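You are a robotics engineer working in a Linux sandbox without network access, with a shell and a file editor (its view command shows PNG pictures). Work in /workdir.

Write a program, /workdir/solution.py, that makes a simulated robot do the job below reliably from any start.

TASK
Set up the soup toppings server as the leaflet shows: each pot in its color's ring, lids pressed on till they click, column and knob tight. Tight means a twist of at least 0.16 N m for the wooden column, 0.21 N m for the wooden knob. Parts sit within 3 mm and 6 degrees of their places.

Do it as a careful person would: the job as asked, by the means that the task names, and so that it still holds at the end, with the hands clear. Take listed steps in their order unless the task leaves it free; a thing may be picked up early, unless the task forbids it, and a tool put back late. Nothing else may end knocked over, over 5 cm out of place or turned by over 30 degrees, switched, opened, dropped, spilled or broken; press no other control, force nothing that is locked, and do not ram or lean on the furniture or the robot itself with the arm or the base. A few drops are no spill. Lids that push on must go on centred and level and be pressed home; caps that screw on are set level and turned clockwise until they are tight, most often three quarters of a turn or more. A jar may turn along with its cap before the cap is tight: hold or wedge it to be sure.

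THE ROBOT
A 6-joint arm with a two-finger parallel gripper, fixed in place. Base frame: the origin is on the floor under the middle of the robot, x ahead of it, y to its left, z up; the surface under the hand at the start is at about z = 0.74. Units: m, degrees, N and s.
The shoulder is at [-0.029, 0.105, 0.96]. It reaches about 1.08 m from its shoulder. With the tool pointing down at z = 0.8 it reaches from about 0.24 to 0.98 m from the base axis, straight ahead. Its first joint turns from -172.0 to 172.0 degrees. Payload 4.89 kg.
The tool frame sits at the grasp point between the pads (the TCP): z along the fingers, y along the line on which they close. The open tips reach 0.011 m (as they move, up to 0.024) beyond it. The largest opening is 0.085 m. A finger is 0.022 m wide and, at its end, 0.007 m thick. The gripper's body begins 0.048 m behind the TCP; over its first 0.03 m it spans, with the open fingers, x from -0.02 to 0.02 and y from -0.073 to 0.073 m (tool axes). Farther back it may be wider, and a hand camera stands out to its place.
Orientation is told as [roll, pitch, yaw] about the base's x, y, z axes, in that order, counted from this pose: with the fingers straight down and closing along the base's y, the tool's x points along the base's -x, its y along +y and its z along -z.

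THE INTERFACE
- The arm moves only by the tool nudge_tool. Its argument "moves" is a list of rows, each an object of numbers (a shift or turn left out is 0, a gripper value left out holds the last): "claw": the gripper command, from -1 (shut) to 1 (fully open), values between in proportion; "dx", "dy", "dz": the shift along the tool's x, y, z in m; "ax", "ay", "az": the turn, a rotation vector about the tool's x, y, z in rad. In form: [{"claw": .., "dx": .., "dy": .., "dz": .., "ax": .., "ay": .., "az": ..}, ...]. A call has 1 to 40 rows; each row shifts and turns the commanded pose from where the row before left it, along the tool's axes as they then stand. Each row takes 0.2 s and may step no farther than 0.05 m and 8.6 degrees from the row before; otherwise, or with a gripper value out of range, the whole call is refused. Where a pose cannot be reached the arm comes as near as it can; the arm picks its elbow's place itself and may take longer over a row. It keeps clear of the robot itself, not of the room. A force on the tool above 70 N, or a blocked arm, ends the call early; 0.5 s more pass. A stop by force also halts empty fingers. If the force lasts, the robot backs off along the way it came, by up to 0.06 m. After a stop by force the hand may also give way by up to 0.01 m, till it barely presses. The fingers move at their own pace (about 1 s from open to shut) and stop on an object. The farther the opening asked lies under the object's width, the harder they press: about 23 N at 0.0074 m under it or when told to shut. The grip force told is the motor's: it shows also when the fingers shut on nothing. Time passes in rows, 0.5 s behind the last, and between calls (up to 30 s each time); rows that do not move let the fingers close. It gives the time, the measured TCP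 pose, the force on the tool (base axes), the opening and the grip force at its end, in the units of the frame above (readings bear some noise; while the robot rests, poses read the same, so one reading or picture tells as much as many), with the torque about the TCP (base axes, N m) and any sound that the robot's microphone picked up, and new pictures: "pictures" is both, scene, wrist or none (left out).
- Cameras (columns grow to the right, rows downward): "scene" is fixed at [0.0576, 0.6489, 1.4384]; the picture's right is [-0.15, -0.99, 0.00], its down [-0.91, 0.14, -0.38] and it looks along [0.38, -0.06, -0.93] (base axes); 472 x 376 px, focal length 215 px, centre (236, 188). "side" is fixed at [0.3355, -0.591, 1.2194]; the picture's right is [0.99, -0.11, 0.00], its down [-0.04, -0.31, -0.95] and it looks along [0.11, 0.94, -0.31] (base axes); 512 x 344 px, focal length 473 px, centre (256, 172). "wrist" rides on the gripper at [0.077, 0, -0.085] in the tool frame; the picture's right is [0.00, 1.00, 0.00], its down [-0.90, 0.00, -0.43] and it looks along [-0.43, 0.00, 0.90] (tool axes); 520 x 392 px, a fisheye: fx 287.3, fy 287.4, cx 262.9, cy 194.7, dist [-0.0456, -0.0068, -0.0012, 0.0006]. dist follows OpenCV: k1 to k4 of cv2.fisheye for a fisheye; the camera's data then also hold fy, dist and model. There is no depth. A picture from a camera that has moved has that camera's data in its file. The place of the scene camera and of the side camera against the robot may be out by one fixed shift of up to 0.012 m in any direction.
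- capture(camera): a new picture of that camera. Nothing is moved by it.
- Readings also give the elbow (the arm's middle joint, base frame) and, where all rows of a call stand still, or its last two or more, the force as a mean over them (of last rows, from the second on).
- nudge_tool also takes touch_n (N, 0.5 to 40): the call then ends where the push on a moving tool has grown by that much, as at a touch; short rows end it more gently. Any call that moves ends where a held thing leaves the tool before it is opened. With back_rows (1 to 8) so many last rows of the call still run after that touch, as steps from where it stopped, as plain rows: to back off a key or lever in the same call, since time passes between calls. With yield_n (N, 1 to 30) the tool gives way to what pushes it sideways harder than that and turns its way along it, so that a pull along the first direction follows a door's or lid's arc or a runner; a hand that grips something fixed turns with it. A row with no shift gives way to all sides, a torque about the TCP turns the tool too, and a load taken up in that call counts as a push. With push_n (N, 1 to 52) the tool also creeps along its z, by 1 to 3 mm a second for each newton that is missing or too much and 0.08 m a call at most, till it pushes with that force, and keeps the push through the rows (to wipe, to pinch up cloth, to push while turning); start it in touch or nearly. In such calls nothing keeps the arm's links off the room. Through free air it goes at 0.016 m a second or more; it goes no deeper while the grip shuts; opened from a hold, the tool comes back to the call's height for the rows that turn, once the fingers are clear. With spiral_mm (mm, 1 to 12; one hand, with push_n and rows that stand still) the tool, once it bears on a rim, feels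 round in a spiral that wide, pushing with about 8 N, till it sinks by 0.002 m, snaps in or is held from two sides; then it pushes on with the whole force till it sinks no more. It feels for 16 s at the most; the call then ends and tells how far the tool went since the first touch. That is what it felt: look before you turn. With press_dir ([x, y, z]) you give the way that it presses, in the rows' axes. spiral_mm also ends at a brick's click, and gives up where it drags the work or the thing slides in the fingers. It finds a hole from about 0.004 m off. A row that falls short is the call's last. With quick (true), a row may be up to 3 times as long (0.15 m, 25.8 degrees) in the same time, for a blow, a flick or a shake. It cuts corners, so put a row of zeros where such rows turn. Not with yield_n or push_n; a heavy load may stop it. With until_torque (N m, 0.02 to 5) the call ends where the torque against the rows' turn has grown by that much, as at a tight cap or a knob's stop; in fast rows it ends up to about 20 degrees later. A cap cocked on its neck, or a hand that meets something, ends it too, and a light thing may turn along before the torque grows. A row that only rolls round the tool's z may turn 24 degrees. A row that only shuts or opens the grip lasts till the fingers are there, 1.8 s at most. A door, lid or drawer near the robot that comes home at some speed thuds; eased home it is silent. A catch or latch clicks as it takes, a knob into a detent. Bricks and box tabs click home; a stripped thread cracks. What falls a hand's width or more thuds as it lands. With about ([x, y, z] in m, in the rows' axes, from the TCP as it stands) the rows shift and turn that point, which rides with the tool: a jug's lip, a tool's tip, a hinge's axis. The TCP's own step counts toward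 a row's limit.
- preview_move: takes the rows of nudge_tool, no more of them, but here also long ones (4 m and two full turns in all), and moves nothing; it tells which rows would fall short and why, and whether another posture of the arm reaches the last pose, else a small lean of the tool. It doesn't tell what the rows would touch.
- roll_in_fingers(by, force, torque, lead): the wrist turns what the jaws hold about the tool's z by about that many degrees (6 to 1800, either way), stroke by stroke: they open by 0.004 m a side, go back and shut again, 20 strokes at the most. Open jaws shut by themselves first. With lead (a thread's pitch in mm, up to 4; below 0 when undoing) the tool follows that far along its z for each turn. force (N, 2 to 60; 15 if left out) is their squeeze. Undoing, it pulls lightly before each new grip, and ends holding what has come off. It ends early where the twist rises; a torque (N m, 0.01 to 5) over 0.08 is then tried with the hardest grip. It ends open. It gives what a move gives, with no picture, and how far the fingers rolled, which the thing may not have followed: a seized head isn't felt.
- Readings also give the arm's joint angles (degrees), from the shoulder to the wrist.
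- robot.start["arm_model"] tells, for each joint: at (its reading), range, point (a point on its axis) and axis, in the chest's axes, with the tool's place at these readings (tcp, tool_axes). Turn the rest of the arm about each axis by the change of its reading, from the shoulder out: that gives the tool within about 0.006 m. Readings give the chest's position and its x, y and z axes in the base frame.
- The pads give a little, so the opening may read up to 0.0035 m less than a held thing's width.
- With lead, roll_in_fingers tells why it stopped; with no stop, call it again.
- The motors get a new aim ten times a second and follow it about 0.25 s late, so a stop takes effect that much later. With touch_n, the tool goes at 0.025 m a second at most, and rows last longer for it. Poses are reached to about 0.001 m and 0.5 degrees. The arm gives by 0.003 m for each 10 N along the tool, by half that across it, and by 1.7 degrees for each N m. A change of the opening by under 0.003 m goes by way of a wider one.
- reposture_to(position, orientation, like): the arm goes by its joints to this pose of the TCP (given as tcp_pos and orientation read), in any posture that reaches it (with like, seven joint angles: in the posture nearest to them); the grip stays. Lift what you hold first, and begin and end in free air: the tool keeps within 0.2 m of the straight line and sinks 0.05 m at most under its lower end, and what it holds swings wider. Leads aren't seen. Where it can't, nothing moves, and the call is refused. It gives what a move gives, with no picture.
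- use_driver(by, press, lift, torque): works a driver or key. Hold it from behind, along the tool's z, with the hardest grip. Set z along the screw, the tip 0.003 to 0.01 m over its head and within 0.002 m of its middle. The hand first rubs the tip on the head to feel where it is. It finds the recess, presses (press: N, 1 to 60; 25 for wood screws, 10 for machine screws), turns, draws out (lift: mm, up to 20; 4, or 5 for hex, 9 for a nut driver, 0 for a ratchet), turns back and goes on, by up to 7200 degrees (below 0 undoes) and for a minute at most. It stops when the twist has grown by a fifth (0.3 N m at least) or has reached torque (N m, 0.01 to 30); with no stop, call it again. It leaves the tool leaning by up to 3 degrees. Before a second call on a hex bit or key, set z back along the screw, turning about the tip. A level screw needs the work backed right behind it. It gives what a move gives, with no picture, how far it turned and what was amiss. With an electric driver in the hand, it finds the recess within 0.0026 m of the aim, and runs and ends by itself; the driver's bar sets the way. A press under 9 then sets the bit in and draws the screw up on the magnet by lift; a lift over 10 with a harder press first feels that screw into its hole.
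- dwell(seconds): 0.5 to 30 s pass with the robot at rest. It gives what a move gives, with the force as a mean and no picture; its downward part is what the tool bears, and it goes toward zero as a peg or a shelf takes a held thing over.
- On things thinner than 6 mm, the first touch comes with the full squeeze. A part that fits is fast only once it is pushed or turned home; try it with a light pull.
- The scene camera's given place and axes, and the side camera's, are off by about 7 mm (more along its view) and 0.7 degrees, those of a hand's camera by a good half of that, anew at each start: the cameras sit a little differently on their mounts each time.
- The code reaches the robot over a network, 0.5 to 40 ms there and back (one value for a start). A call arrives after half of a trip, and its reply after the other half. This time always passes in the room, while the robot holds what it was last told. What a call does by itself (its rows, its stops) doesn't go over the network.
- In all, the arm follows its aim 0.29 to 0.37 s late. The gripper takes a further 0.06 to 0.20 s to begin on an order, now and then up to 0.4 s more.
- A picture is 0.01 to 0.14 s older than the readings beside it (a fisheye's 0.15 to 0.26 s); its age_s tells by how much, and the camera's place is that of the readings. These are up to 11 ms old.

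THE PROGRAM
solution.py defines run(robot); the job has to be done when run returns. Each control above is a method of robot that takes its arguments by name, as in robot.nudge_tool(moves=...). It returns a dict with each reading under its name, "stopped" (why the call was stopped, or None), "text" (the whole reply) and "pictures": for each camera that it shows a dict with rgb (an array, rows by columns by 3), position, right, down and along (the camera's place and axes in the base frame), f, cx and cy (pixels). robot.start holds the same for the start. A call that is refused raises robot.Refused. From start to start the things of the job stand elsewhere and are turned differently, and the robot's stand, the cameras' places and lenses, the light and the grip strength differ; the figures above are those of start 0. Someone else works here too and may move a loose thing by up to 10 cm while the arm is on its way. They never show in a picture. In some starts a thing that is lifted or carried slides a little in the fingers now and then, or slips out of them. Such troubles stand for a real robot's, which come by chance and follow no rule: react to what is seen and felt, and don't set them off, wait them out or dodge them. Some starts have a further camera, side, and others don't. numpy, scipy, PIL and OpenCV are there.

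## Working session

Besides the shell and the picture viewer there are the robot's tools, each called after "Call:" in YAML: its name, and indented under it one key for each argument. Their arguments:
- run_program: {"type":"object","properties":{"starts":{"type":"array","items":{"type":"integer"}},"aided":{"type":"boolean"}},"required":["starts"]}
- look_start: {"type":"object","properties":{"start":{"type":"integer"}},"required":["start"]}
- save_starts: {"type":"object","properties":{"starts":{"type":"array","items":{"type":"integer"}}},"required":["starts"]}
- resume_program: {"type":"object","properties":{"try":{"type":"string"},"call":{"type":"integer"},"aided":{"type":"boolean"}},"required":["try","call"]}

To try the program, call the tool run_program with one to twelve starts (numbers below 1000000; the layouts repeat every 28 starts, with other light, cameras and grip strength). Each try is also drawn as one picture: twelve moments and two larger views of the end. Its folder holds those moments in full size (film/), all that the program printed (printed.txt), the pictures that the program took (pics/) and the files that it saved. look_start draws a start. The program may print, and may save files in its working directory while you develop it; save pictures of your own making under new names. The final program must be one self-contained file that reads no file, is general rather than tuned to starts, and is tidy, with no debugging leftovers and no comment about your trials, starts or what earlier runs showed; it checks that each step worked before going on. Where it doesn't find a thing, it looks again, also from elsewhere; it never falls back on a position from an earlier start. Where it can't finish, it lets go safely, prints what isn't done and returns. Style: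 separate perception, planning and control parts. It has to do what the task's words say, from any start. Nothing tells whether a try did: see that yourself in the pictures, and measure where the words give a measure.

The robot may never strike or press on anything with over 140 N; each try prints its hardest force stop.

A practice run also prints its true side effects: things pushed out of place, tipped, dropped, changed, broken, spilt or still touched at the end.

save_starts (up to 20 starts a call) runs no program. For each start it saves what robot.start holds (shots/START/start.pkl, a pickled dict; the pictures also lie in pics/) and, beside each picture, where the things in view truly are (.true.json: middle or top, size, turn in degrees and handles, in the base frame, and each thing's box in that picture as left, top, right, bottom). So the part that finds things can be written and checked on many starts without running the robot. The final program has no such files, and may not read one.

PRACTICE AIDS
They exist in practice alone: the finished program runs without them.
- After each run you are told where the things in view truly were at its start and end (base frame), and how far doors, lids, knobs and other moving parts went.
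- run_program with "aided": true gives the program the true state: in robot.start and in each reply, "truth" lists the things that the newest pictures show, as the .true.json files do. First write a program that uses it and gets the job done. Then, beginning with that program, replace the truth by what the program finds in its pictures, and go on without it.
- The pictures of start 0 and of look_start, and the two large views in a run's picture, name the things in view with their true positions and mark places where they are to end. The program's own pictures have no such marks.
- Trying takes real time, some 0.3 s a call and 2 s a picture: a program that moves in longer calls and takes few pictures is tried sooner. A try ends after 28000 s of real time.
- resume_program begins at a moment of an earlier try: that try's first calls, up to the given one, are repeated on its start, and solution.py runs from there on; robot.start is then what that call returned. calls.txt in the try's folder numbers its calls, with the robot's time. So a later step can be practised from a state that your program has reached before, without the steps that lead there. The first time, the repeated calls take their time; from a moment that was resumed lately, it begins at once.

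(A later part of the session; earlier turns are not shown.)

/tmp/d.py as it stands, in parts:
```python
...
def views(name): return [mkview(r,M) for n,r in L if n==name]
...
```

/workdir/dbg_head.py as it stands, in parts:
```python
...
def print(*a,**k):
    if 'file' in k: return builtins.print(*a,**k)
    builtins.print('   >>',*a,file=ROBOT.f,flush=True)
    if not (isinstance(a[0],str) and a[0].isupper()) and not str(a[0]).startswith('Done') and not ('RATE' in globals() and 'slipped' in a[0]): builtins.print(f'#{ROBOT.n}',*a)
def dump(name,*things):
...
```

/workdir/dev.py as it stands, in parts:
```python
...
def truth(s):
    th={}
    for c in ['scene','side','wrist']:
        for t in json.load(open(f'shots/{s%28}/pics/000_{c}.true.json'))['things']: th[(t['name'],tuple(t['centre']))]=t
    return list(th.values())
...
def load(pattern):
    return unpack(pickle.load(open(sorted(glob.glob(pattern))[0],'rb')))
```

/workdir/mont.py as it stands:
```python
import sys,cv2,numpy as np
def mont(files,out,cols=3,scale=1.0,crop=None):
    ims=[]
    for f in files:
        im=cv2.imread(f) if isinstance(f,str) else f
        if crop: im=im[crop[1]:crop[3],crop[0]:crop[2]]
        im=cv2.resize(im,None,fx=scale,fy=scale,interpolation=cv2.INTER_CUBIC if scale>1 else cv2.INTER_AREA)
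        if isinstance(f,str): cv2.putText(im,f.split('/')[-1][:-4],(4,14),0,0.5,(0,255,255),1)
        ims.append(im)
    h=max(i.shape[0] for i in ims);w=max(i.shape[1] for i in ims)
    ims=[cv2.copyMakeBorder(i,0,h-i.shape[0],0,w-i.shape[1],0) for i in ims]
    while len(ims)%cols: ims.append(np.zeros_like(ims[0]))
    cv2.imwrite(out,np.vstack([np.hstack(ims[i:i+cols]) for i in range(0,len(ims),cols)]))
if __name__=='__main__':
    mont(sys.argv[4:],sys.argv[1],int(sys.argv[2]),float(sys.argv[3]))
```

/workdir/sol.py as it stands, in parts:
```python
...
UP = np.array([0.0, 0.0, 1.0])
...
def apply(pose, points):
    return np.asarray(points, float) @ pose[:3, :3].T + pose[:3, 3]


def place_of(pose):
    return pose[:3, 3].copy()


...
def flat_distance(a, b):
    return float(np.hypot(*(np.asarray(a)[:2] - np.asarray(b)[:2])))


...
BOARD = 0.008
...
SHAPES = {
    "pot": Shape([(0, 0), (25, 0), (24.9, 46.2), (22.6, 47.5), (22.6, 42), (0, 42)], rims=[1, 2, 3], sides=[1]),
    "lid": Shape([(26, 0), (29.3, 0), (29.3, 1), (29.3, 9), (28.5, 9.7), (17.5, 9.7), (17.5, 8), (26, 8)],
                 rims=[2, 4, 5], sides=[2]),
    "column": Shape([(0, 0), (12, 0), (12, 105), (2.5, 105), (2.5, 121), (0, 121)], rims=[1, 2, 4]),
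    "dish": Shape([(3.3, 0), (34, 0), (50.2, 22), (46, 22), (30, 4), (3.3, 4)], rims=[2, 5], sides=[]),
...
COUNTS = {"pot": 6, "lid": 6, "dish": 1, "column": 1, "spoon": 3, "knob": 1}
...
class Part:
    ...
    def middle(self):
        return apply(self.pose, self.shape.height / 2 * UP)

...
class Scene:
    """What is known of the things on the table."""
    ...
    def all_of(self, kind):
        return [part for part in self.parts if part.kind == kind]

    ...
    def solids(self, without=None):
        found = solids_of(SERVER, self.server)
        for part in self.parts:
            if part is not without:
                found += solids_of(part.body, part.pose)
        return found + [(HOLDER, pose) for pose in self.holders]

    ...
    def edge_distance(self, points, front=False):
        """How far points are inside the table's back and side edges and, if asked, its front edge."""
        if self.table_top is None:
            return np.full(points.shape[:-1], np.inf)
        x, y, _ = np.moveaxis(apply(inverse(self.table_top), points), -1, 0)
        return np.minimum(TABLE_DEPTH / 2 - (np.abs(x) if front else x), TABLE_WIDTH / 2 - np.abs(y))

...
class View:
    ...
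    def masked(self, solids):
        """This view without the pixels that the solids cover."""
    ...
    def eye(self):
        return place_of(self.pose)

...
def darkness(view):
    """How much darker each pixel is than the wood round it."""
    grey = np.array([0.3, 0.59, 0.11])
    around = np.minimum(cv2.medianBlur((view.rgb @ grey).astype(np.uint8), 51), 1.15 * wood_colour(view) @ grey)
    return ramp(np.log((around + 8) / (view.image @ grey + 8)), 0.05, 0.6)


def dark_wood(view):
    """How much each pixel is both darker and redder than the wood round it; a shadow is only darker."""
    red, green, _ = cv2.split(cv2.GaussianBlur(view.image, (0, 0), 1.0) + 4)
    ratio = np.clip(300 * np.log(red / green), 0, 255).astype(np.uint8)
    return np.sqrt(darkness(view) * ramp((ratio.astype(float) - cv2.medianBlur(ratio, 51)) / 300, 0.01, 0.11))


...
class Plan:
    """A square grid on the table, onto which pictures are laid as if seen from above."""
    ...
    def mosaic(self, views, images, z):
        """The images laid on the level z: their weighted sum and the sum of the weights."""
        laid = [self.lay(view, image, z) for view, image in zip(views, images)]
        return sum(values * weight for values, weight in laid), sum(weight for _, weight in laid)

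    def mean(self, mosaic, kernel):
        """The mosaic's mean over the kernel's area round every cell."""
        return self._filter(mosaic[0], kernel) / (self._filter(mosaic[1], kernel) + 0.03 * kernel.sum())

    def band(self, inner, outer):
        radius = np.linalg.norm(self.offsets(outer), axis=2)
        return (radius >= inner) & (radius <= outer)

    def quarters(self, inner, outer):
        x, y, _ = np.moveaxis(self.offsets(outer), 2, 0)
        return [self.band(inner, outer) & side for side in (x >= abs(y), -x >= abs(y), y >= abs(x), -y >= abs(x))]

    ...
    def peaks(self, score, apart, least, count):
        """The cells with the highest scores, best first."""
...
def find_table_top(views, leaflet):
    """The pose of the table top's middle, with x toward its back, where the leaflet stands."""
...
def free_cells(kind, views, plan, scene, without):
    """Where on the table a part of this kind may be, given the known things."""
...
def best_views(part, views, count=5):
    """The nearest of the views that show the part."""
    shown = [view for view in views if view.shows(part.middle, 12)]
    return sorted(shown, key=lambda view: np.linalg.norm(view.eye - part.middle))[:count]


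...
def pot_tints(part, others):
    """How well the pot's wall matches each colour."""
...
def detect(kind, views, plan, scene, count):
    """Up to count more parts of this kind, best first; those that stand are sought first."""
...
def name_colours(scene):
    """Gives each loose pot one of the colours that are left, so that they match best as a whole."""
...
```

View /workdir/v/v1.png

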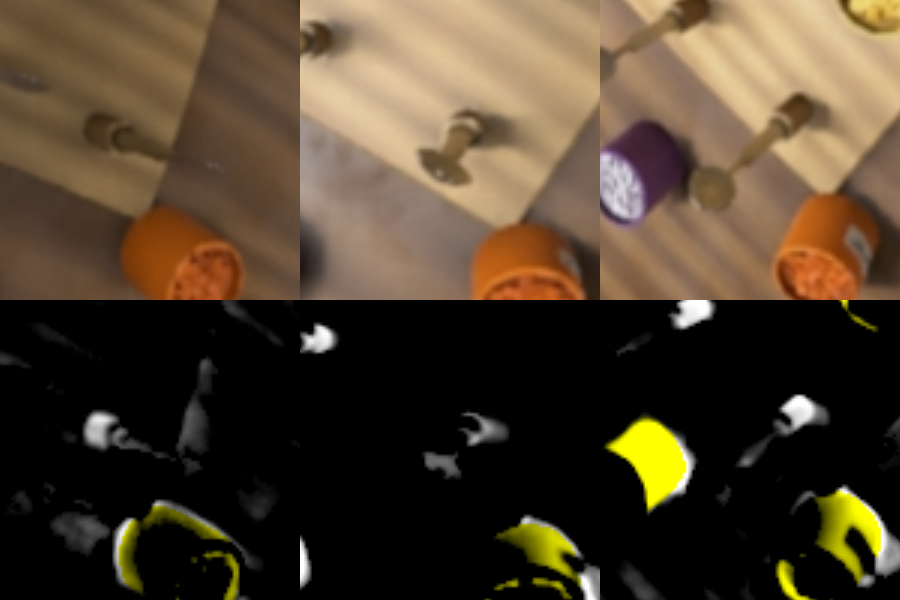

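```bash
cd /workdir; cat dbg_head.py; ls runs/*/d*_detect_*.pkl | sed 's/.*_detect_//' | sort | uniq -c; ls runs/023_start36/*.pkl | head -20; cat t_w2.py; du -sh runs; df -h /workdir | tail -1
```

```text
# ---- development wrapper
import pickle, time, traceback
class LogRobot:
    def __init__(s,r): s.r=r; s.start=r.start; s.Refused=r.Refused; s.n=0; s.f=open('trace.txt','w'); s.pics=0; s.truth={}; s.t0=time.time()
    def __getattr__(s,name):
        def f(**kw):
            import sys
            d=getattr(s.r,name)(**kw); s.n+=1
            fr=sys._getframe(1); st=[]
            while fr and fr.f_code.co_name not in ('run','_run'):
                st.append(fr.f_code.co_name); fr=fr.f_back
            st=[x for x in st if x not in('call','run_rows','<lambda>','<listcomp>')][:4][::-1]
            o={k:v for k,v in kw.items() if k not in('moves','pictures')}
            if d.get('pictures'):
                s.pics+=1
                for t in (d.get('truth') or {}).get('things',[]) if isinstance(d.get('truth'),dict) else d.get('truth') or []: s.truth[t['name']]=t
            print(f"#{s.n} t{d['t']} W{time.time()-s.t0:.0f} {'>'.join(st)} r{len(kw.get('moves',[]))} {o if o else ''} {d['tcp_pos']} {d['orientation']} F{d.get('mean force',d['force'])} T{d['ft_torque']} w{d['gripper_width']}",'PIC' if d.get('pictures') else '',(d['stopped'] or '').split(';')[0].replace('the force on the tool changed by as much as was asked','touch'),d.get('heard') or '',file=s.f,flush=True)
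            return d
        return f
import builtins
def print(*a,**k):
    if 'file' in k: return builtins.print(*a,**k)
    builtins.print('   >>',*a,file=ROBOT.f,flush=True)
    if not (isinstance(a[0],str) and a[0].isupper()) and not str(a[0]).startswith('Done') and not ('RATE' in globals() and 'slipped' in a[0]): builtins.print(f'#{ROBOT.n}',*a)
def dump(name,*things):
    import zlib
    def pack(x):
        if isinstance(x,View): return ('view',cv2.imencode('.png',x.rgb)[1],{k:v for k,v in x.__dict__.items() if k not in('rgb','image','free')})
        if isinstance(x,Part): return ('part',{k:pack(v) for k,v in x.__dict__.items()})
        if isinstance(x,Scene): return ('scene',x.server,x.leaflet,[pack(dataclasses.replace(p,views=[])) for p in x.parts],x.holders,x.clearings,x.table_top)
        if isinstance(x,list): return [pack(y) for y in x]
        return x
    pickle.dump([pack(t) for t in things],open(f'd{ROBOT.n:04d}_{name}.pkl','wb'))
_examine=examine
def examine(part,views,scene):
    dump('examine',part,views,scene); s=_examine(part,views,scene)
    print('EXAMINE',part.name,np.round(place_of(part.pose),4),'NONE' if s is None else f'{np.round((place_of(s.pose)-place_of(part.pose))*1000,1)} {"P"*part.perched} t{tilt_of(s.pose):.0f} m{s.match:.2f}')
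    return s
_measure_hold=measure_hold
def measure_hold(part,hold,view):
    dump('hold',part,hold,view); h=_measure_hold(part,hold,view)
    print('HOLD',part.name,np.round((place_of(h)-place_of(hold))*1000,1),f'{angle_between(h[:3,2],hold[:3,2]):.1f}')
    return h
_detect=detect
def detect(kind,views,plan,scene,count):
    if kind=='pot' or len(scene.parts)>=17 and kind!='knob' or any(p.placed for p in scene.parts): dump('detect_'+kind,views,scene,None)
    f=_detect(kind,views,plan,scene,count)
    print('DETECT',kind,count,[f'{np.round(place_of(p.pose),3)} t{tilt_of(p.pose):.0f} m{p.match:.2f}' for p in f])
    return f
_whereabouts=whereabouts
def whereabouts(part,views,plan,scene):
    dump('where_'+part.kind,views,scene,[p is part for p in scene.parts].index(True),plan.xy.mean((0,1)),ROBOT.truth)
    f=_whereabouts(part,views,plan,scene)
    print('WHERE',part.name,[f'{np.round(p.middle,3)} t{tilt_of(p.pose):.0f} m{p.match:.2f}' for p in f])
    return f
_perches=perches
def perches(part,views,centre,scene):
    f=_perches(part,views,centre,scene)
    print('PERCHES',part.name,[f'{np.round(p.middle,3)} t{tilt_of(p.pose):.0f} m{p.match:.2f}' for p in f])
    return f
_measure_seated=measure_seated
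def measure_seated(part,seat,views,others,**k):
    dump('seated',part,seat,views); return _measure_seated(part,seat,views,others,**k)
_choose=Planner.choose_grip
def _choose_grip(self,part,seat,present,shunned=(),purpose='seat'):
    import sys
    g=_choose(self,part,seat,present,shunned,purpose)
    if sys._getframe(1).f_code.co_name=='take': print('GRIP',part.name,purpose,g and f'cost {g.cost:.1f} pitch {angle_between(g.tool[:3,2],-UP):.0f} open {g.opening:.3f} turn {yaw_of(g.turn):.0f}')
    return g
Planner.choose_grip=_choose_grip
_run=run
def run(robot):
    global ROBOT
    ROBOT=LogRobot(robot)
    try: _run(ROBOT)
    except Exception: builtins.print(traceback.format_exc()[-1200:])
    builtins.print(f'calls {ROBOT.n} pics {ROBOT.pics} cpu {time.process_time():.0f} wall {time.time()-ROBOT.t0:.0f} mem {__import__('resource').getrusage(0).ru_maxrss//1024}')
DUMP=dump
      6 column.pkl
     20 dish.pkl
     12 lid.pkl
     80 pot.pkl
      5 spoon.pkl
runs/023_start36/d0035_detect_pot.pkl
runs/023_start36/d0040_examine.pkl
runs/023_start36/d0048_hold.pkl
runs/023_start36/d0060_seated.pkl
runs/023_start36/d0064_seated.pkl
runs/023_start36/d0069_examine.pkl
runs/023_start36/d0077_hold.pkl
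runs/023_start36/d0089_seated.pkl
runs/023_start36/d0093_seated.pkl
runs/023_start36/d0097_examine.pkl
runs/023_start36/d0118_where_pot.pkl
runs/023_start36/d0122_examine.pkl
runs/023_start36/d0126_examine.pkl
runs/023_start36/d0146_where_pot.pkl
runs/023_start36/d0152_examine.pkl
runs/023_start36/d0158_examine.pkl
runs/023_start36/d0170_examine.pkl
runs/023_start36/d0182_where_pot.pkl
runs/023_start36/d0194_where_pot.pkl
runs/023_start36/d0200_examine.pkl
from dev import *
import re,time
ims=[];seen=set()
for run in sorted(glob.glob('runs/0[12][0-9]_start*'))[::-1]:
    s=int(run.split('start')[1]); f=glob.glob(run+'/d*_detect_pot.pkl')
    if not f or not glob.glob(run+'/trace.txt'): continue
    try: views,sc,_=load(sorted(f)[0])
    except Exception as e: continue
    if run[5:8]<'020' and s%28 in seen: continue
    t0=time.time(); T=find_table_top(views[:10],sc.leaflet); t0=time.time()-t0
    kin=Kinematics(pickle.load(open(f'shots/{s%28}/start.pkl','rb')))
    P=[];N=[]
    for l in open(run+'/trace.txt'):
        if l.startswith('#'):
            a=re.findall(r'\[[^\]]*\]',l[l.rindex('}')+1:] if '}' in l else l); P.append(toolpose(dict(tcp_pos=eval(a[0]),orientation=eval(a[1])))); N.append(l.split()[0]+' '+l.split()[3][-30:])
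    W=apply(inverse(T),np.array(kin.wrist(np.array(P))))
    i=np.unravel_index(np.argmin(W[...,1]),W.shape[:2]); j=np.unravel_index(np.argmax(W[...,0]),W.shape[:2])
    L=inverse(T)@sc.leaflet
    print(run[5:],'%.1fs'%t0,'leaf',np.round(place_of(L)[:2],3),round(yaw_of(L),1),'base',np.round(apply(inverse(T),kin.origin)[:2],2),'ymin',np.round(W[i],3),'xmax %.3f'%W[j][0],'ymax %.2f'%W[...,1].max())
    if s%28 not in seen:
        seen.add(s%28)
        x,y=np.meshgrid(np.arange(-.6,0.6,0.008),np.arange(-1.0,1.0,0.008),indexing='ij')
        pts=apply(T,np.dstack([x,y,0*x])); tot=0;cnt=0
        for v in views[:10]:
            px=v.project(pts); w=(v.sample(px,v.free)*v.in_picture(px)*unit(pts-v.eye)[...,2]**4)[...,None]; tot=tot+v.sample(px)*w; cnt=cnt+w
        im=(tot/(cnt+1e-6))[:,:,::-1].astype(np.uint8).copy()
        for k in (25,125): im[k,42:208:4]=(255,255,0)
        for k in (42,207): im[25:125:4,k]=(255,255,0)
        ims.append(im)
mont(ims,'v/v1.png',6)
6.8G	runs
/dev/vda        252G  8.4G   73G  11% /
```

```bash
cd /workdir; mkdir -p cache; cat > t_y0.py <<'E'
from dev import *
import sys,os,time
k=int(sys.argv[1])
runs=[r for r in sorted(glob.glob('runs/0[12][0-9]_start*'))[::-1] if glob.glob(r+'/d*_detect_pot.pkl')]
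for run in runs[k::2]:
    out='cache/'+run[5:]+'.pkl'
    if os.path.exists(out): continue
    f=sorted(glob.glob(run+'/d*_detect_pot.pkl'))[0]
    try: views,sc,_=load(f)
    except Exception as e: print(run,e); continue
    t0=time.time()
    sc.table_top=find_table_top(views[:10],sc.leaflet); sc.parts=[]
    plan=Plan(place_of(sc.server),0.72)
    for kind in COUNTS: sc.parts+=detect(kind,views,plan,sc,COUNTS[kind])
    pickle.dump((f,sc.table_top,[(p.kind,p.pose,p.match,p.in_holder) for p in sc.parts]),open(out,'wb'))
    print(run,len(views),round(time.time()-t0),len(sc.parts),[(p.kind,np.round(p.middle,3),round(p.match,2)) for p in sc.parts if p.lying],flush=True)
E
export OMP_NUM_THREADS=1 OPENBLAS_NUM_THREADS=1; (python3 t_y0.py 0 > y0.txt 2>&1 &); (python3 t_y0.py 1 > y1.txt 2>&1 &); sleep 240; grep -v LYING y0.txt y1.txt
```

```text
y0.txt:runs/023_start42 16 35 18 []
y0.txt:runs/023_start40 16 35 18 []
y0.txt:runs/023_start38 16 30 18 []
y0.txt:runs/023_start36 16 42 18 [('spoon', array([0.177, 0.16 , 0.745]), np.float64(0.39))]
y0.txt:runs/022_start7 16 30 18 []
y0.txt:runs/021_start9 16 48 18 []
y1.txt:runs/023_start41 16 33 18 []
y1.txt:runs/023_start39 16 37 18 []
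y1.txt:runs/023_start37 16 31 18 []
y1.txt:runs/023_start35 16 30 18 []
y1.txt:runs/022_start10 16 30 18 []
y1.txt:runs/021_start8 16 35 18 []
y1.txt:runs/021_start19 16 30 18 []
```

```bash
cd /workdir; sleep 570; grep -hv LYING y0.txt y1.txt | grep -v '18 \[\]'; ls cache | wc -l
```

```text
runs/023_start36 16 42 18 [('spoon', array([0.177, 0.16 , 0.745]), np.float64(0.39))]
runs/020_start30 16 42 18 [('knob', array([0.856, 0.41 , 0.753]), np.float64(0.42))]
runs/019_start9 16 47 18 [('spoon', array([0.225, 0.242, 0.745]), np.float64(0.31))]
runs/019_start2 16 42 18 [('knob', array([0.856, 0.409, 0.753]), np.float64(0.46))]
runs/017_start25 16 54 18 [('spoon', array([0.096, 0.231, 0.745]), np.float64(0.36))]
43
```

```bash
cd /workdir; sleep 560; grep -hv LYING y0.txt y1.txt | grep -v '18 \[\]'; ls cache | wc -l; pgrep -f t_y0 | wc -l; python3 -c "
from dev import *
for t in truth(8): print(t)
" | head -30
```

```text
runs/023_start36 16 42 18 [('spoon', array([0.177, 0.16 , 0.745]), np.float64(0.39))]
runs/020_start30 16 42 18 [('knob', array([0.856, 0.41 , 0.753]), np.float64(0.42))]
runs/019_start9 16 47 18 [('spoon', array([0.225, 0.242, 0.745]), np.float64(0.31))]
runs/019_start2 16 42 18 [('knob', array([0.856, 0.409, 0.753]), np.float64(0.46))]
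runs/015_start9 16 49 18 [('spoon', array([0.226, 0.242, 0.745]), np.float64(0.32))]
runs/017_start25 16 54 18 [('spoon', array([0.096, 0.231, 0.745]), np.float64(0.36))]
runs/017_start2 16 54 18 [('knob', array([0.856, 0.409, 0.753]), np.float64(0.46))]
runs/016_start2 16 57 18 [('knob', array([0.856, 0.409, 0.753]), np.float64(0.45))]
runs/015_start2 16 39 18 [('knob', array([0.856, 0.409, 0.753]), np.float64(0.47))]
70
0
{'name': 'marble server', 'centre': [0.464, 0.424, 0.765], 'size': [0.226, 0.226, 0.05], 'yaw': -31.0, 'tilt': 0, 'foot_top_z': [0.74, 0.79], 'box': [376, -7, 517, 169]}
{'name': 'cheese pot', 'centre': [0.179, 0.68, 0.772], 'size': [0.05, 0.05, 0.048], 'yaw': 114.0, 'tilt': 0, 'foot_top_z': [0.748, 0.796]}
{'name': 'chives pot', 'centre': [0.063, 0.742, 0.764], 'size': [0.05, 0.05, 0.048], 'yaw': -71.0, 'tilt': 0, 'foot_top_z': [0.74, 0.788]}
{'name': 'bacon pot', 'centre': [0.243, 0.342, 0.764], 'size': [0.05, 0.05, 0.048], 'yaw': -14.0, 'tilt': 0, 'foot_top_z': [0.74, 0.788], 'box': [375, -84, 456, -19]}
{'name': 'croutons pot', 'centre': [0.257, 0.611, 0.772], 'size': [0.05, 0.05, 0.048], 'yaw': -97.0, 'tilt': 0, 'foot_top_z': [0.748, 0.796], 'box': [500, -11, 534, 35]}
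{'name': 'carrot pot', 'centre': [0.243, 0.835, 0.768], 'size': [0.05, 0.05, 0.048], 'yaw': -105.0, 'tilt': 11, 'foot_top_z': [0.738, 0.798]}
{'name': 'onion pot', 'centre': [0.377, 0.791, 0.764], 'size': [0.05, 0.05, 0.048], 'yaw': 84.0, 'tilt': 0, 'foot_top_z': [0.74, 0.788], 'box': [548, 83, 555, 102]}
{'name': 'topping spoon', 'centre': [0.254, 0.757, 0.806], 'size': [0.023, 0.009, 0.115], 'yaw': -45.0, 'tilt': 0, 'foot_top_z': [0.748, 0.863]}
{'name': 'topping spoon', 'centre': [0.315, 0.697, 0.806], 'size': [0.023, 0.009, 0.115], 'yaw': -45.0, 'tilt': 0, 'foot_top_z': [0.748, 0.863]}
{'name': 'topping spoon', 'centre': [0.375, 0.636, 0.806], 'size': [0.023, 0.009, 0.115], 'yaw': -45.0, 'tilt': 0, 'foot_top_z': [0.748, 0.863], 'box': [533, 64, 551, 86]}
{'name': 'cracker dish', 'centre': [0.698, 0.32, 0.759], 'size': [0.099, 0.097, 0.022], 'yaw': 132.0, 'tilt': 0, 'foot_top_z': [0.748, 0.77], 'box': [353, 208, 413, 264]}
{'name': 'pot lid', 'centre': [0.623, 0.06, 0.754], 'size': [0.059, 0.059, 0.012], 'yaw': -49.0, 'tilt': 0, 'foot_top_z': [0.748, 0.759], 'box': [189, 165, 230, 207]}
{'name': 'pot lid', 'centre': [0.319, 0.235, 0.746], 'size': [0.059, 0.059, 0.012], 'yaw': -171.0, 'tilt': 0, 'foot_top_z': [0.74, 0.751], 'box': [318, -49, 371, -4]}
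{'name': 'pot lid', 'centre': [0.742, 0.028, 0.746], 'size': [0.059, 0.059, 0.012], 'yaw': -19.0, 'tilt': 0, 'foot_top_z': [0.74, 0.751], 'box': [178, 235, 214, 268]}
{'name': 'pot lid', 'centre': [0.58, 0.259, 0.754], 'size': [0.059, 0.059, 0.012], 'yaw': -45.0, 'tilt': 0, 'foot_top_z': [0.748, 0.759], 'box': [335, 136, 377, 179]}
{'name': 'pot lid', 'centre': [0.69, 0.136, 0.754], 'size': [0.059, 0.059, 0.012], 'yaw': -175.0, 'tilt': 0, 'foot_top_z': [0.748, 0.759], 'box': [244, 210, 283, 247]}
```

```bash
cd /workdir; cat > t_y1.py <<'E'
from dev import *
import sys
def cached(name):
    f,top,parts=pickle.load(open(name,'rb'))
    views,sc,_=load(f); sc.table_top=top
    return views,sc,[Part(k,p,match=m,in_holder=h) for k,p,m,h in parts]
if __name__=='__main__':
  NAMES={'spoon':'spoon','pot':' pot','lid':'pot lid','dish':'dish'}
  for name in sorted(glob.glob('cache/*.pkl')):
    s=int(name.split('start')[1][:-4]); f,top,parts=pickle.load(open(name,'rb'))
    out=[]
    for t in truth(s):
        kind='lid' if 'lid' in t['name'] else next((k for k in ('spoon','pot','dish','column','knob') if k in t['name']),None)
        if not kind: continue
        d=min(flat_distance(apply(p,SHAPES[k].height/2*UP),t['centre']) for k,p,m,h in parts if k==kind)
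        if d>0.008: out.append((t['name'],t['centre'],round(d,3)))
    low={k:round(min(m for kk,p,m,h in parts if kk==k),2) for k in COUNTS}
    print(name[6:-4],*[f'{k}:{v}' for k,v in low.items()],out)
E
python3 t_y1.py
```

```text
014_start0 pot:0.54 lid:0.57 dish:0.9 column:0.62 spoon:0.44 knob:0.56 []
014_start3 pot:0.43 lid:0.51 dish:0.83 column:0.58 spoon:0.36 knob:0.48 []
015_start1 pot:0.56 lid:0.75 dish:0.91 column:0.71 spoon:0.48 knob:0.58 []
015_start10 pot:0.48 lid:0.72 dish:0.86 column:0.66 spoon:0.41 knob:0.52 []
015_start11 pot:0.5 lid:0.63 dish:0.88 column:0.71 spoon:0.44 knob:0.6 []
015_start12 pot:0.55 lid:0.58 dish:0.9 column:0.69 spoon:0.42 knob:0.58 []
015_start2 pot:0.57 lid:0.65 dish:0.91 column:0.71 spoon:0.5 knob:0.47 []
015_start21 pot:0.56 lid:0.55 dish:0.88 column:0.74 spoon:0.46 knob:0.53 []
015_start4 pot:0.49 lid:0.6 dish:0.87 column:0.63 spoon:0.39 knob:0.62 []
015_start5 pot:0.47 lid:0.65 dish:0.85 column:0.59 spoon:0.4 knob:0.52 []
015_start6 pot:0.59 lid:0.74 dish:0.88 column:0.75 spoon:0.49 knob:0.69 []
015_start7 pot:0.42 lid:0.74 dish:0.9 column:0.68 spoon:0.49 knob:0.68 []
015_start8 pot:0.47 lid:0.69 dish:0.86 column:0.59 spoon:0.4 knob:0.47 []
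015_start9 pot:0.41 lid:0.51 dish:0.79 column:0.59 spoon:0.32 knob:0.49 [('topping spoon', [0.219, 0.933, 0.806], 0.085)]
016_start10 pot:0.48 lid:0.73 dish:0.86 column:0.66 spoon:0.41 knob:0.53 []
016_start13 pot:0.55 lid:0.62 dish:0.85 column:0.62 spoon:0.38 knob:0.55 []
016_start14 pot:0.57 lid:0.57 dish:0.91 column:0.7 spoon:0.48 knob:0.62 []
016_start17 pot:0.46 lid:0.6 dish:0.84 column:0.58 spoon:0.39 knob:0.57 []
016_start2 pot:0.58 lid:0.65 dish:0.89 column:0.72 spoon:0.51 knob:0.45 []
016_start21 pot:0.56 lid:0.54 dish:0.88 column:0.73 spoon:0.45 knob:0.52 []
017_start13 pot:0.55 lid:0.61 dish:0.81 column:0.63 spoon:0.38 knob:0.56 []
017_start14 pot:0.56 lid:0.56 dish:0.91 column:0.71 spoon:0.48 knob:0.63 []
017_start17 pot:0.48 lid:0.59 dish:0.84 column:0.58 spoon:0.38 knob:0.57 []
017_start18 pot:0.53 lid:0.73 dish:0.91 column:0.64 spoon:0.48 knob:0.64 []
017_start2 pot:0.57 lid:0.66 dish:0.91 column:0.72 spoon:0.5 knob:0.46 []
017_start20 pot:0.58 lid:0.65 dish:0.9 column:0.72 spoon:0.44 knob:0.57 []
017_start21 pot:0.56 lid:0.54 dish:0.89 column:0.73 spoon:0.44 knob:0.53 []
017_start22 pot:0.51 lid:0.57 dish:0.87 column:0.67 spoon:0.39 knob:0.64 []
017_start23 pot:0.42 lid:0.67 dish:0.83 column:0.6 spoon:0.35 knob:0.48 []
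017_start24 pot:0.56 lid:0.65 dish:0.92 column:0.69 spoon:0.48 knob:0.69 []
017_start25 pot:0.47 lid:0.71 dish:0.85 column:0.59 spoon:0.36 knob:0.6 [('topping spoon', [0.255, 0.757, 0.806], 0.085)]
017_start26 pot:0.53 lid:0.51 dish:0.5 column:0.66 spoon:0.37 knob:0.5 []
018_start1 pot:0.57 lid:0.75 dish:0.92 column:0.71 spoon:0.49 knob:0.58 []
018_start10 pot:0.48 lid:0.72 dish:0.85 column:0.67 spoon:0.42 knob:0.54 []
018_start12 pot:0.54 lid:0.59 dish:0.91 column:0.67 spoon:0.43 knob:0.59 []
018_start14 pot:0.55 lid:0.56 dish:0.91 column:0.7 spoon:0.51 knob:0.62 []
018_start4 pot:0.49 lid:0.59 dish:0.86 column:0.63 spoon:0.41 knob:0.62 []
018_start7 pot:0.43 lid:0.74 dish:0.9 column:0.69 spoon:0.49 knob:0.7 []
019_start10 pot:0.48 lid:0.74 dish:0.86 column:0.65 spoon:0.4 knob:0.53 []
019_start12 pot:0.55 lid:0.59 dish:0.91 column:0.67 spoon:0.41 knob:0.58 []
019_start14 pot:0.56 lid:0.56 dish:0.9 column:0.7 spoon:0.47 knob:0.64 []
019_start2 pot:0.57 lid:0.65 dish:0.91 column:0.72 spoon:0.5 knob:0.46 []
019_start5 pot:0.47 lid:0.66 dish:0.84 column:0.6 spoon:0.41 knob:0.52 []
019_start9 pot:0.42 lid:0.51 dish:0.8 column:0.58 spoon:0.31 knob:0.47 [('topping spoon', [0.219, 0.933, 0.806], 0.085)]
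020_start27 pot:0.43 lid:0.71 dish:0.89 column:0.74 spoon:0.5 knob:0.6 []
020_start28 pot:0.48 lid:0.57 dish:0.91 column:0.65 spoon:0.47 knob:0.57 []
020_start29 pot:0.56 lid:0.71 dish:0.88 column:0.71 spoon:0.46 knob:0.57 []
020_start30 pot:0.5 lid:0.62 dish:0.87 column:0.65 spoon:0.44 knob:0.42 []
020_start31 pot:0.44 lid:0.54 dish:0.86 column:0.63 spoon:0.4 knob:0.51 []
020_start32 pot:0.55 lid:0.62 dish:0.92 column:0.71 spoon:0.44 knob:0.68 []
020_start33 pot:0.55 lid:0.72 dish:0.9 column:0.69 spoon:0.49 knob:0.62 []
020_start34 pot:0.43 lid:0.67 dish:0.87 column:0.61 spoon:0.33 knob:0.56 []
021_start11 pot:0.51 lid:0.63 dish:0.88 column:0.7 spoon:0.44 knob:0.59 []
021_start13 pot:0.54 lid:0.6 dish:0.81 column:0.63 spoon:0.42 knob:0.55 []
021_start15 pot:0.46 lid:0.57 dish:0.83 column:0.61 spoon:0.41 knob:0.54 []
021_start16 pot:0.58 lid:0.57 dish:0.9 column:0.75 spoon:0.44 knob:0.62 []
021_start19 pot:0.47 lid:0.71 dish:0.93 column:0.73 spoon:0.49 knob:0.65 []
021_start7 pot:0.43 lid:0.74 dish:0.89 column:0.67 spoon:0.49 knob:0.68 []
021_start8 pot:0.46 lid:0.69 dish:0.85 column:0.59 spoon:0.37 knob:0.48 []
021_start9 pot:0.43 lid:0.51 dish:0.8 column:0.59 spoon:0.32 knob:0.49 []
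022_start10 pot:0.48 lid:0.72 dish:0.86 column:0.66 spoon:0.42 knob:0.53 []
022_start7 pot:0.44 lid:0.73 dish:0.89 column:0.69 spoon:0.48 knob:0.67 []
023_start35 pot:0.43 lid:0.72 dish:0.85 column:0.66 spoon:0.45 knob:0.66 []
023_start36 pot:0.42 lid:0.72 dish:0.88 column:0.62 spoon:0.39 knob:0.5 [('topping spoon', [0.254, 0.757, 0.806], 0.086)]
023_start37 pot:0.6 lid:0.55 dish:0.92 column:0.75 spoon:0.46 knob:0.64 []
023_start38 pot:0.56 lid:0.73 dish:0.9 column:0.73 spoon:0.46 knob:0.58 []
023_start39 pot:0.59 lid:0.63 dish:0.86 column:0.72 spoon:0.46 knob:0.61 []
023_start40 pot:0.57 lid:0.61 dish:0.93 column:0.7 spoon:0.43 knob:0.6 []
023_start41 pot:0.63 lid:0.68 dish:0.92 column:0.72 spoon:0.45 knob:0.63 []
023_start42 pot:0.6 lid:0.6 dish:0.9 column:0.7 spoon:0.47 knob:0.64 []
```

```bash
cd /workdir; cat > t_y2.py <<'E'
from t_y1 import *
k=int(sys.argv[1])
def scoremap(feature,bands,views,plan,table):
    features=[feature(v) for v in views]; cs=[]
    for height,inside,outside in bands:
        m=plan.mosaic(views,features,table+BOARD/2+height)
        cs.append(np.clip(plan.mean(m,plan.band(*inside))-np.max([plan.mean(m,a) for a in plan.quarters(*outside)],axis=0),0,1))
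    return (np.mean(cs,axis=0)+np.min(cs,axis=0))/2
def mix(v): return (dark_wood(v)+darkness(v))/2
B=lambda hs:[(h,(0,0.007),(0.012,0.022)) for h in hs]
VAR={'now':(dark_wood,B((0.01,0.022))),'low':(dark_wood,B((0.006,0.016))),'dark':(darkness,B((0.01,0.022))),'mix':(mix,B((0.01,0.022))),'mixlow':(mix,B((0.007,0.018))),
 'mix3':(mix,B((0.007,0.018))+[(0.035,(0,0.004),(0.009,0.02))])}
names=[n for n in sorted(glob.glob('cache/*.pkl')) if n[6:9] in('017','020','021','023') or 'start9' in n]
for name in names[k::2]:
    s=int(name.split('start')[1][:-4]); views,sc,parts=cached(name)
    sc.parts=[p for p in parts if p.kind in('pot','lid','dish','column')]
    T=[t['centre'] for t in truth(s) if 'spoon' in t['name']]
    plan=Plan(place_of(sc.server),0.72); allowed=free_cells('spoon',views,plan,sc,None)
    mv=[v.masked(sc.solids()) for v in views]; out=[]
    for n,(f,b) in VAR.items():
        sm=scoremap(f,b,mv,plan,sc.table)*allowed; pk=plan.peaks(sm,0.03,0.02,40)
        r=[next((i for i,c in enumerate(pk) if flat_distance(plan.xy[c],t)<0.006),99) for t in T]
        out.append(f'{n}:{max(r,default=-1)}/{sm[pk[max(r)]] if r and max(r)<99 else 0:.2f}')
    print(name[6:-4],len(T),*out,flush=True)
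E
export OMP_NUM_THREADS=1 OPENBLAS_NUM_THREADS=1; python3 t_y2.py 0 > y0.txt 2>&1 & python3 t_y2.py 1 > y1.txt 2>&1; wait; sort y0.txt y1.txt
```

```text
015_start9 3 now:99/0.00 low:2/0.57 dark:99/0.00 mix:99/0.00 mixlow:2/0.53 mix3:7/0.19
017_start13 3 now:4/0.34 low:2/0.44 dark:6/0.32 mix:4/0.34 mixlow:2/0.40 mix3:5/0.23
017_start14 3 now:4/0.49 low:2/0.57 dark:99/0.00 mix:99/0.00 mixlow:3/0.55 mix3:99/0.00
017_start17 3 now:99/0.00 low:2/0.51 dark:99/0.00 mix:99/0.00 mixlow:99/0.00 mix3:99/0.00
017_start18 3 now:99/0.00 low:99/0.00 dark:99/0.00 mix:99/0.00 mixlow:99/0.00 mix3:99/0.00
017_start2 3 now:99/0.00 low:5/0.44 dark:99/0.00 mix:99/0.00 mixlow:5/0.41 mix3:6/0.23
017_start20 3 now:6/0.34 low:4/0.42 dark:7/0.32 mix:6/0.34 mixlow:6/0.39 mix3:6/0.25
017_start21 3 now:99/0.00 low:2/0.57 dark:99/0.00 mix:99/0.00 mixlow:2/0.51 mix3:3/0.21
017_start22 3 now:99/0.00 low:2/0.53 dark:99/0.00 mix:99/0.00 mixlow:3/0.50 mix3:99/0.00
017_start23 3 now:3/0.37 low:2/0.44 dark:8/0.28 mix:4/0.32 mixlow:3/0.37 mix3:5/0.20
017_start24 3 now:9/0.24 low:6/0.34 dark:11/0.27 mix:10/0.25 mixlow:8/0.30 mix3:7/0.22
017_start25 3 now:99/0.00 low:9/0.29 dark:99/0.00 mix:99/0.00 mixlow:9/0.28 mix3:99/0.00
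017_start26 3 now:99/0.00 low:2/0.54 dark:99/0.00 mix:99/0.00 mixlow:2/0.49 mix3:9/0.18
019_start9 3 now:99/0.00 low:2/0.59 dark:99/0.00 mix:99/0.00 mixlow:2/0.53 mix3:5/0.19
020_start27 3 now:2/0.45 low:2/0.53 dark:4/0.43 mix:2/0.46 mixlow:2/0.51 mix3:99/0.00
020_start28 3 now:99/0.00 low:4/0.51 dark:99/0.00 mix:99/0.00 mixlow:99/0.00 mix3:99/0.00
020_start29 3 now:99/0.00 low:5/0.46 dark:6/0.42 mix:6/0.40 mixlow:4/0.45 mix3:99/0.00
020_start30 3 now:4/0.32 low:4/0.40 dark:5/0.34 mix:4/0.33 mixlow:4/0.38 mix3:6/0.23
020_start31 3 now:99/0.00 low:2/0.45 dark:6/0.36 mix:99/0.00 mixlow:4/0.42 mix3:5/0.23
020_start32 3 now:10/0.28 low:8/0.36 dark:9/0.28 mix:10/0.28 mixlow:8/0.33 mix3:99/0.00
020_start33 3 now:99/0.00 low:4/0.55 dark:99/0.00 mix:99/0.00 mixlow:99/0.00 mix3:99/0.00
020_start34 3 now:99/0.00 low:3/0.49 dark:99/0.00 mix:99/0.00 mixlow:4/0.43 mix3:4/0.16
021_start11 3 now:99/0.00 low:2/0.56 dark:3/0.43 mix:99/0.00 mixlow:2/0.51 mix3:6/0.23
021_start13 3 now:4/0.33 low:2/0.43 dark:7/0.34 mix:4/0.34 mixlow:2/0.40 mix3:5/0.22
021_start15 3 now:99/0.00 low:4/0.46 dark:99/0.00 mix:99/0.00 mixlow:4/0.41 mix3:99/0.00
021_start16 3 now:99/0.00 low:4/0.51 dark:99/0.00 mix:99/0.00 mixlow:3/0.43 mix3:6/0.18
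021_start19 3 now:99/0.00 low:2/0.52 dark:99/0.00 mix:99/0.00 mixlow:2/0.48 mix3:99/0.00
021_start7 3 now:99/0.00 low:3/0.55 dark:99/0.00 mix:99/0.00 mixlow:99/0.00 mix3:99/0.00
021_start8 3 now:12/0.25 low:6/0.34 dark:99/0.00 mix:10/0.26 mixlow:8/0.31 mix3:99/0.00
021_start9 3 now:99/0.00 low:2/0.58 dark:99/0.00 mix:99/0.00 mixlow:2/0.53 mix3:8/0.19
023_start35 3 now:99/0.00 low:4/0.51 dark:99/0.00 mix:99/0.00 mixlow:99/0.00 mix3:99/0.00
023_start36 3 now:99/0.00 low:9/0.34 dark:99/0.00 mix:99/0.00 mixlow:9/0.33 mix3:99/0.00
023_start37 3 now:99/0.00 low:2/0.61 dark:99/0.00 mix:99/0.00 mixlow:2/0.57 mix3:11/0.19
023_start38 3 now:99/0.00 low:2/0.59 dark:99/0.00 mix:99/0.00 mixlow:2/0.53 mix3:9/0.20
023_start39 3 now:99/0.00 low:2/0.56 dark:99/0.00 mix:99/0.00 mixlow:2/0.49 mix3:10/0.18
023_start40 3 now:2/0.39 low:2/0.46 dark:5/0.33 mix:3/0.36 mixlow:3/0.41 mix3:99/0.00
023_start41 3 now:99/0.00 low:2/0.45 dark:6/0.31 mix:99/0.00 mixlow:2/0.39 mix3:5/0.23
023_start42 3 now:99/0.00 low:3/0.52 dark:99/0.00 mix:99/0.00 mixlow:99/0.00 mix3:99/0.00
```

```bash
cd /workdir; python3 - <<'E'
import re
s=open('t_y2.py').read()
a=s.index("VAR={"); b=s.index("names=")
s=s[:a]+"VAR={'low':(dark_wood,B((0.006,0.016))),'l2':(dark_wood,B((0.004,0.012))),'l3':(dark_wood,B((0.002,0.008,0.014))),'l4':(dark_wood,[(h,(0,0.007),(0.014,0.024)) for h in (0.004,0.012)])}\n"+s[b:]
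s=s.replace("<0.006),99)","<0.012),99)").replace("else 0:.2f}')","else 0:.2f}/{max(flat_distance(plan.xy[pk[i]],t) for i,t in zip(r,T) if i<99)*1000:.0f}')")
open('t_y2.py','w').write(s)
E
export OMP_NUM_THREADS=1 OPENBLAS_NUM_THREADS=1; python3 t_y2.py 0 > y0.txt 2>&1 & python3 t_y2.py 1 > y1.txt 2>&1; wait; sort y0.txt y1.txt
```

```text
015_start9 3 low:2/0.57/5 l2:2/0.59/3 l3:2/0.53/3 l4:2/0.63/3
017_start13 3 low:2/0.44/4 l2:2/0.46/2 l3:2/0.43/2 l4:3/0.48/2
017_start14 3 low:2/0.57/4 l2:3/0.58/2 l3:3/0.56/2 l4:3/0.62/2
017_start17 3 low:2/0.51/5 l2:3/0.51/3 l3:3/0.47/3 l4:4/0.54/3
017_start18 3 low:3/0.53/6 l2:4/0.54/4 l3:4/0.50/4 l4:4/0.57/4
017_start2 3 low:5/0.44/5 l2:3/0.48/3 l3:4/0.45/3 l4:5/0.49/3
017_start20 3 low:4/0.42/3 l2:3/0.46/3 l3:4/0.43/3 l4:4/0.48/3
017_start21 3 low:2/0.57/5 l2:2/0.61/5 l3:2/0.56/5 l4:2/0.65/5
017_start22 3 low:2/0.53/5 l2:2/0.57/3 l3:2/0.51/3 l4:2/0.60/3
017_start23 3 low:2/0.44/4 l2:3/0.47/2 l3:3/0.43/2 l4:3/0.49/4
017_start24 3 low:6/0.34/4 l2:5/0.38/4 l3:6/0.35/4 l4:7/0.40/4
017_start25 3 low:9/0.29/4 l2:8/0.34/4 l3:9/0.31/4 l4:9/0.35/4
017_start26 3 low:2/0.54/4 l2:2/0.55/3 l3:2/0.50/3 l4:2/0.59/3
019_start9 3 low:2/0.59/5 l2:2/0.59/3 l3:2/0.53/3 l4:2/0.64/3
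020_start27 3 low:2/0.53/4 l2:2/0.55/4 l3:2/0.53/3 l4:2/0.59/4
020_start28 3 low:4/0.51/4 l2:4/0.53/4 l3:5/0.49/4 l4:5/0.56/4
020_start29 3 low:5/0.46/5 l2:4/0.50/3 l3:5/0.47/3 l4:5/0.52/3
020_start30 3 low:4/0.40/5 l2:3/0.45/3 l3:3/0.42/3 l4:4/0.46/3
020_start31 3 low:2/0.45/5 l2:2/0.52/3 l3:2/0.49/3 l4:2/0.54/3
020_start32 3 low:8/0.36/4 l2:7/0.40/4 l3:7/0.38/4 l4:8/0.42/4
020_start33 3 low:4/0.55/5 l2:2/0.60/4 l3:2/0.57/4 l4:2/0.62/4
020_start34 3 low:3/0.49/4 l2:3/0.51/3 l3:3/0.49/3 l4:3/0.55/3
021_start11 3 low:2/0.56/4 l2:2/0.58/2 l3:2/0.53/2 l4:2/0.62/2
021_start13 3 low:2/0.43/4 l2:2/0.46/2 l3:2/0.43/2 l4:4/0.47/2
021_start15 3 low:4/0.46/4 l2:2/0.52/4 l3:2/0.48/4 l4:3/0.54/4
021_start16 3 low:4/0.51/5 l2:3/0.52/4 l3:4/0.48/4 l4:4/0.56/4
021_start19 3 low:2/0.52/5 l2:2/0.56/5 l3:2/0.52/5 l4:2/0.59/5
021_start7 3 low:3/0.55/5 l2:3/0.54/3 l3:4/0.50/3 l4:3/0.59/3
021_start8 3 low:6/0.34/5 l2:5/0.39/4 l3:5/0.37/4 l4:7/0.41/4
021_start9 3 low:2/0.58/5 l2:2/0.58/3 l3:2/0.54/3 l4:2/0.60/3
023_start35 3 low:4/0.51/5 l2:5/0.53/3 l3:4/0.49/3 l4:5/0.55/3
023_start36 3 low:9/0.34/5 l2:5/0.40/3 l3:7/0.37/3 l4:7/0.41/5
023_start37 3 low:2/0.61/3 l2:2/0.58/3 l3:2/0.57/3 l4:2/0.62/3
023_start38 3 low:2/0.59/4 l2:2/0.60/3 l3:2/0.54/3 l4:2/0.65/3
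023_start39 3 low:2/0.56/4 l2:2/0.59/2 l3:2/0.53/2 l4:2/0.63/2
023_start40 3 low:2/0.46/4 l2:2/0.50/3 l3:2/0.47/3 l4:2/0.55/3
023_start41 3 low:2/0.45/5 l2:2/0.46/3 l3:2/0.42/3 l4:3/0.49/5
023_start42 3 low:3/0.52/6 l2:3/0.55/5 l3:3/0.50/3 l4:3/0.57/5
```

```bash
cd /workdir; cat > t_y3.py <<'E'
from t_y1 import *
rows=[]
for name in sorted(glob.glob('cache/*.pkl')):
    f,top,parts=pickle.load(open(name,'rb'))
    sc=Scene(np.eye(4),table_top=top)
    for k,p,m,h in parts:
        P=Part(k,p); rows.append((round(float(sc.edge_distance(P.middle[None],True)[0]),3),name[6:-4],k,P.lying))
for r in sorted(rows)[:14]: print(r)
# colour ratios
for name in [n for n in sorted(glob.glob('cache/*.pkl')) if n[6:9] in('020','021','023')]:
    s=int(name.split('start')[1][:-4]); views,sc,parts=cached(name); sc.parts=parts
    for p in sc.all_of('pot'): p.views=best_views(p,views)
    name_colours(sc); out=[]
    for p in sc.all_of('pot'):
        t=pot_tints(p,sc.solids(p)); o=max((v,c) for c,v in t.items() if c!=p.colour)
        out.append(f'{p.colour[:3]} {t[p.colour]:.2f}/{o[1][:3]} {o[0]:.2f}')
    print(name[6:-4],*sorted(out),sep=' | ')
E
python3 t_y3.py
```

```text
(-0.002, '019_start9', 'spoon', True)
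(0.001, '015_start9', 'spoon', True)
(0.002, '017_start25', 'spoon', True)
(0.006, '023_start36', 'spoon', True)
(0.064, '016_start17', 'lid', False)
(0.065, '017_start17', 'lid', False)
(0.096, '017_start20', 'lid', False)
(0.098, '015_start11', 'lid', False)
(0.098, '021_start11', 'lid', False)
(0.099, '019_start12', 'pot', False)
(0.1, '015_start12', 'pot', False)
(0.102, '017_start25', 'lid', False)
(0.103, '023_start39', 'lid', False)
(0.107, '023_start40', 'pot', False)
020_start27 | blu 0.72/pur 0.08 | gre 0.44/yel 0.18 | ora 0.95/yel 0.20 | pur 0.19/red 0.43 | red 0.49/ora 0.63 | yel 0.76/ora 0.38
020_start28 | blu 0.63/pur 0.15 | gre 0.61/yel 0.02 | ora 0.96/yel 0.19 | pur 0.49/red 0.16 | red 0.73/ora 0.33 | yel 0.84/ora 0.29
020_start29 | blu 0.35/pur 0.04 | gre 0.37/yel 0.17 | ora 0.94/yel 0.24 | pur 0.34/red 0.18 | red 0.65/ora 0.43 | yel 0.86/ora 0.27
020_start30 | blu 0.68/pur 0.11 | gre 0.46/yel 0.11 | ora 0.98/yel 0.19 | pur 0.19/red 0.44 | red 0.51/ora 0.60 | yel 0.87/ora 0.26
020_start31 | blu 0.76/pur 0.09 | gre 0.49/yel 0.06 | ora 0.99/red 0.16 | pur 0.40/red 0.19 | red 0.72/ora 0.34 | yel 0.85/ora 0.28
020_start32 | blu 0.65/pur 0.08 | gre 0.42/yel 0.08 | ora 0.98/yel 0.19 | pur 0.64/red 0.03 | red 0.70/ora 0.37 | yel 0.96/ora 0.15
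020_start33 | blu 0.60/pur 0.08 | gre 0.46/yel 0.15 | ora 0.94/red 0.17 | pur 0.31/red 0.32 | red 0.51/ora 0.61 | yel 0.93/ora 0.19
020_start34 | blu 0.66/pur 0.08 | gre 0.69/yel 0.03 | ora 0.95/yel 0.17 | pur 0.70/red 0.01 | red 0.69/ora 0.38 | yel 0.93/ora 0.19
021_start11 | blu 0.49/pur 0.06 | gre 0.54/yel 0.05 | ora 0.99/yel 0.17 | pur 0.14/red 0.60 | red 0.75/ora 0.31 | yel 0.87/ora 0.26
021_start13 | blu 0.87/pur 0.08 | gre 0.63/yel 0.02 | ora 0.98/yel 0.19 | pur 0.23/red 0.34 | red 0.71/ora 0.35 | yel 0.93/ora 0.19
021_start15 | blu 0.75/pur 0.07 | gre 0.44/yel 0.09 | ora 0.94/yel 0.24 | pur 0.63/red 0.04 | red 0.82/ora 0.24 | yel 0.95/ora 0.16
021_start16 | blu 0.61/pur 0.08 | gre 0.63/yel 0.06 | ora 0.96/yel 0.21 | pur 0.21/red 0.43 | red 0.77/ora 0.28 | yel 0.88/ora 0.26
021_start19 | blu 0.68/pur 0.12 | gre 0.52/yel 0.09 | ora 0.93/yel 0.23 | pur 0.32/red 0.27 | red 0.76/ora 0.30 | yel 0.88/ora 0.25
021_start7 | blu 0.13/ora 0.12 | gre 0.34/yel 0.16 | ora 0.99/yel 0.15 | pur 0.30/red 0.27 | red 0.70/ora 0.37 | yel 0.84/ora 0.27
021_start8 | blu 0.12/ora 0.18 | gre 0.54/yel 0.08 | ora 0.94/yel 0.24 | pur 0.17/red 0.44 | red 0.68/ora 0.39 | yel 0.86/ora 0.27
021_start9 | blu 0.31/ora 0.08 | gre 0.43/yel 0.10 | ora 0.97/yel 0.19 | pur 0.15/red 0.52 | red 0.72/ora 0.34 | yel 0.86/ora 0.27
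023_start35 | blu 0.25/ora 0.05 | gre 0.42/yel 0.09 | ora 0.98/yel 0.19 | pur 0.40/red 0.14 | red 0.69/ora 0.38 | yel 0.88/ora 0.19
023_start36 | blu 0.39/pur 0.04 | gre 0.71/yel 0.03 | ora 0.93/yel 0.25 | pur 0.46/red 0.10 | red 0.79/ora 0.27 | yel 0.93/ora 0.19
023_start37 | blu 0.46/pur 0.06 | gre 0.46/yel 0.08 | ora 0.97/yel 0.19 | pur 0.24/red 0.41 | red 0.78/ora 0.27 | yel 0.86/ora 0.27
023_start38 | blu 0.15/ora 0.06 | gre 0.48/yel 0.05 | ora 0.97/yel 0.20 | pur 0.32/red 0.20 | red 0.64/ora 0.44 | yel 0.92/ora 0.20
023_start39 | blu 0.60/pur 0.08 | gre 0.63/yel 0.03 | ora 0.97/yel 0.20 | pur 0.25/red 0.35 | red 0.79/ora 0.27 | yel 0.94/ora 0.17
023_start40 | blu 0.39/pur 0.04 | gre 0.41/yel 0.08 | ora 0.96/yel 0.20 | pur 0.35/red 0.15 | red 0.68/ora 0.39 | yel 0.86/ora 0.27
023_start41 | blu 0.88/pur 0.08 | gre 0.66/yel 0.01 | ora 0.97/yel 0.20 | pur 0.25/red 0.30 | red 0.70/ora 0.36 | yel 0.94/ora 0.17
023_start42 | blu 0.65/pur 0.05 | gre 0.78/yel 0.01 | ora 0.88/yel 0.30 | pur 0.49/red 0.13 | red 0.77/ora 0.28 | yel 0.98/ora 0.09
```

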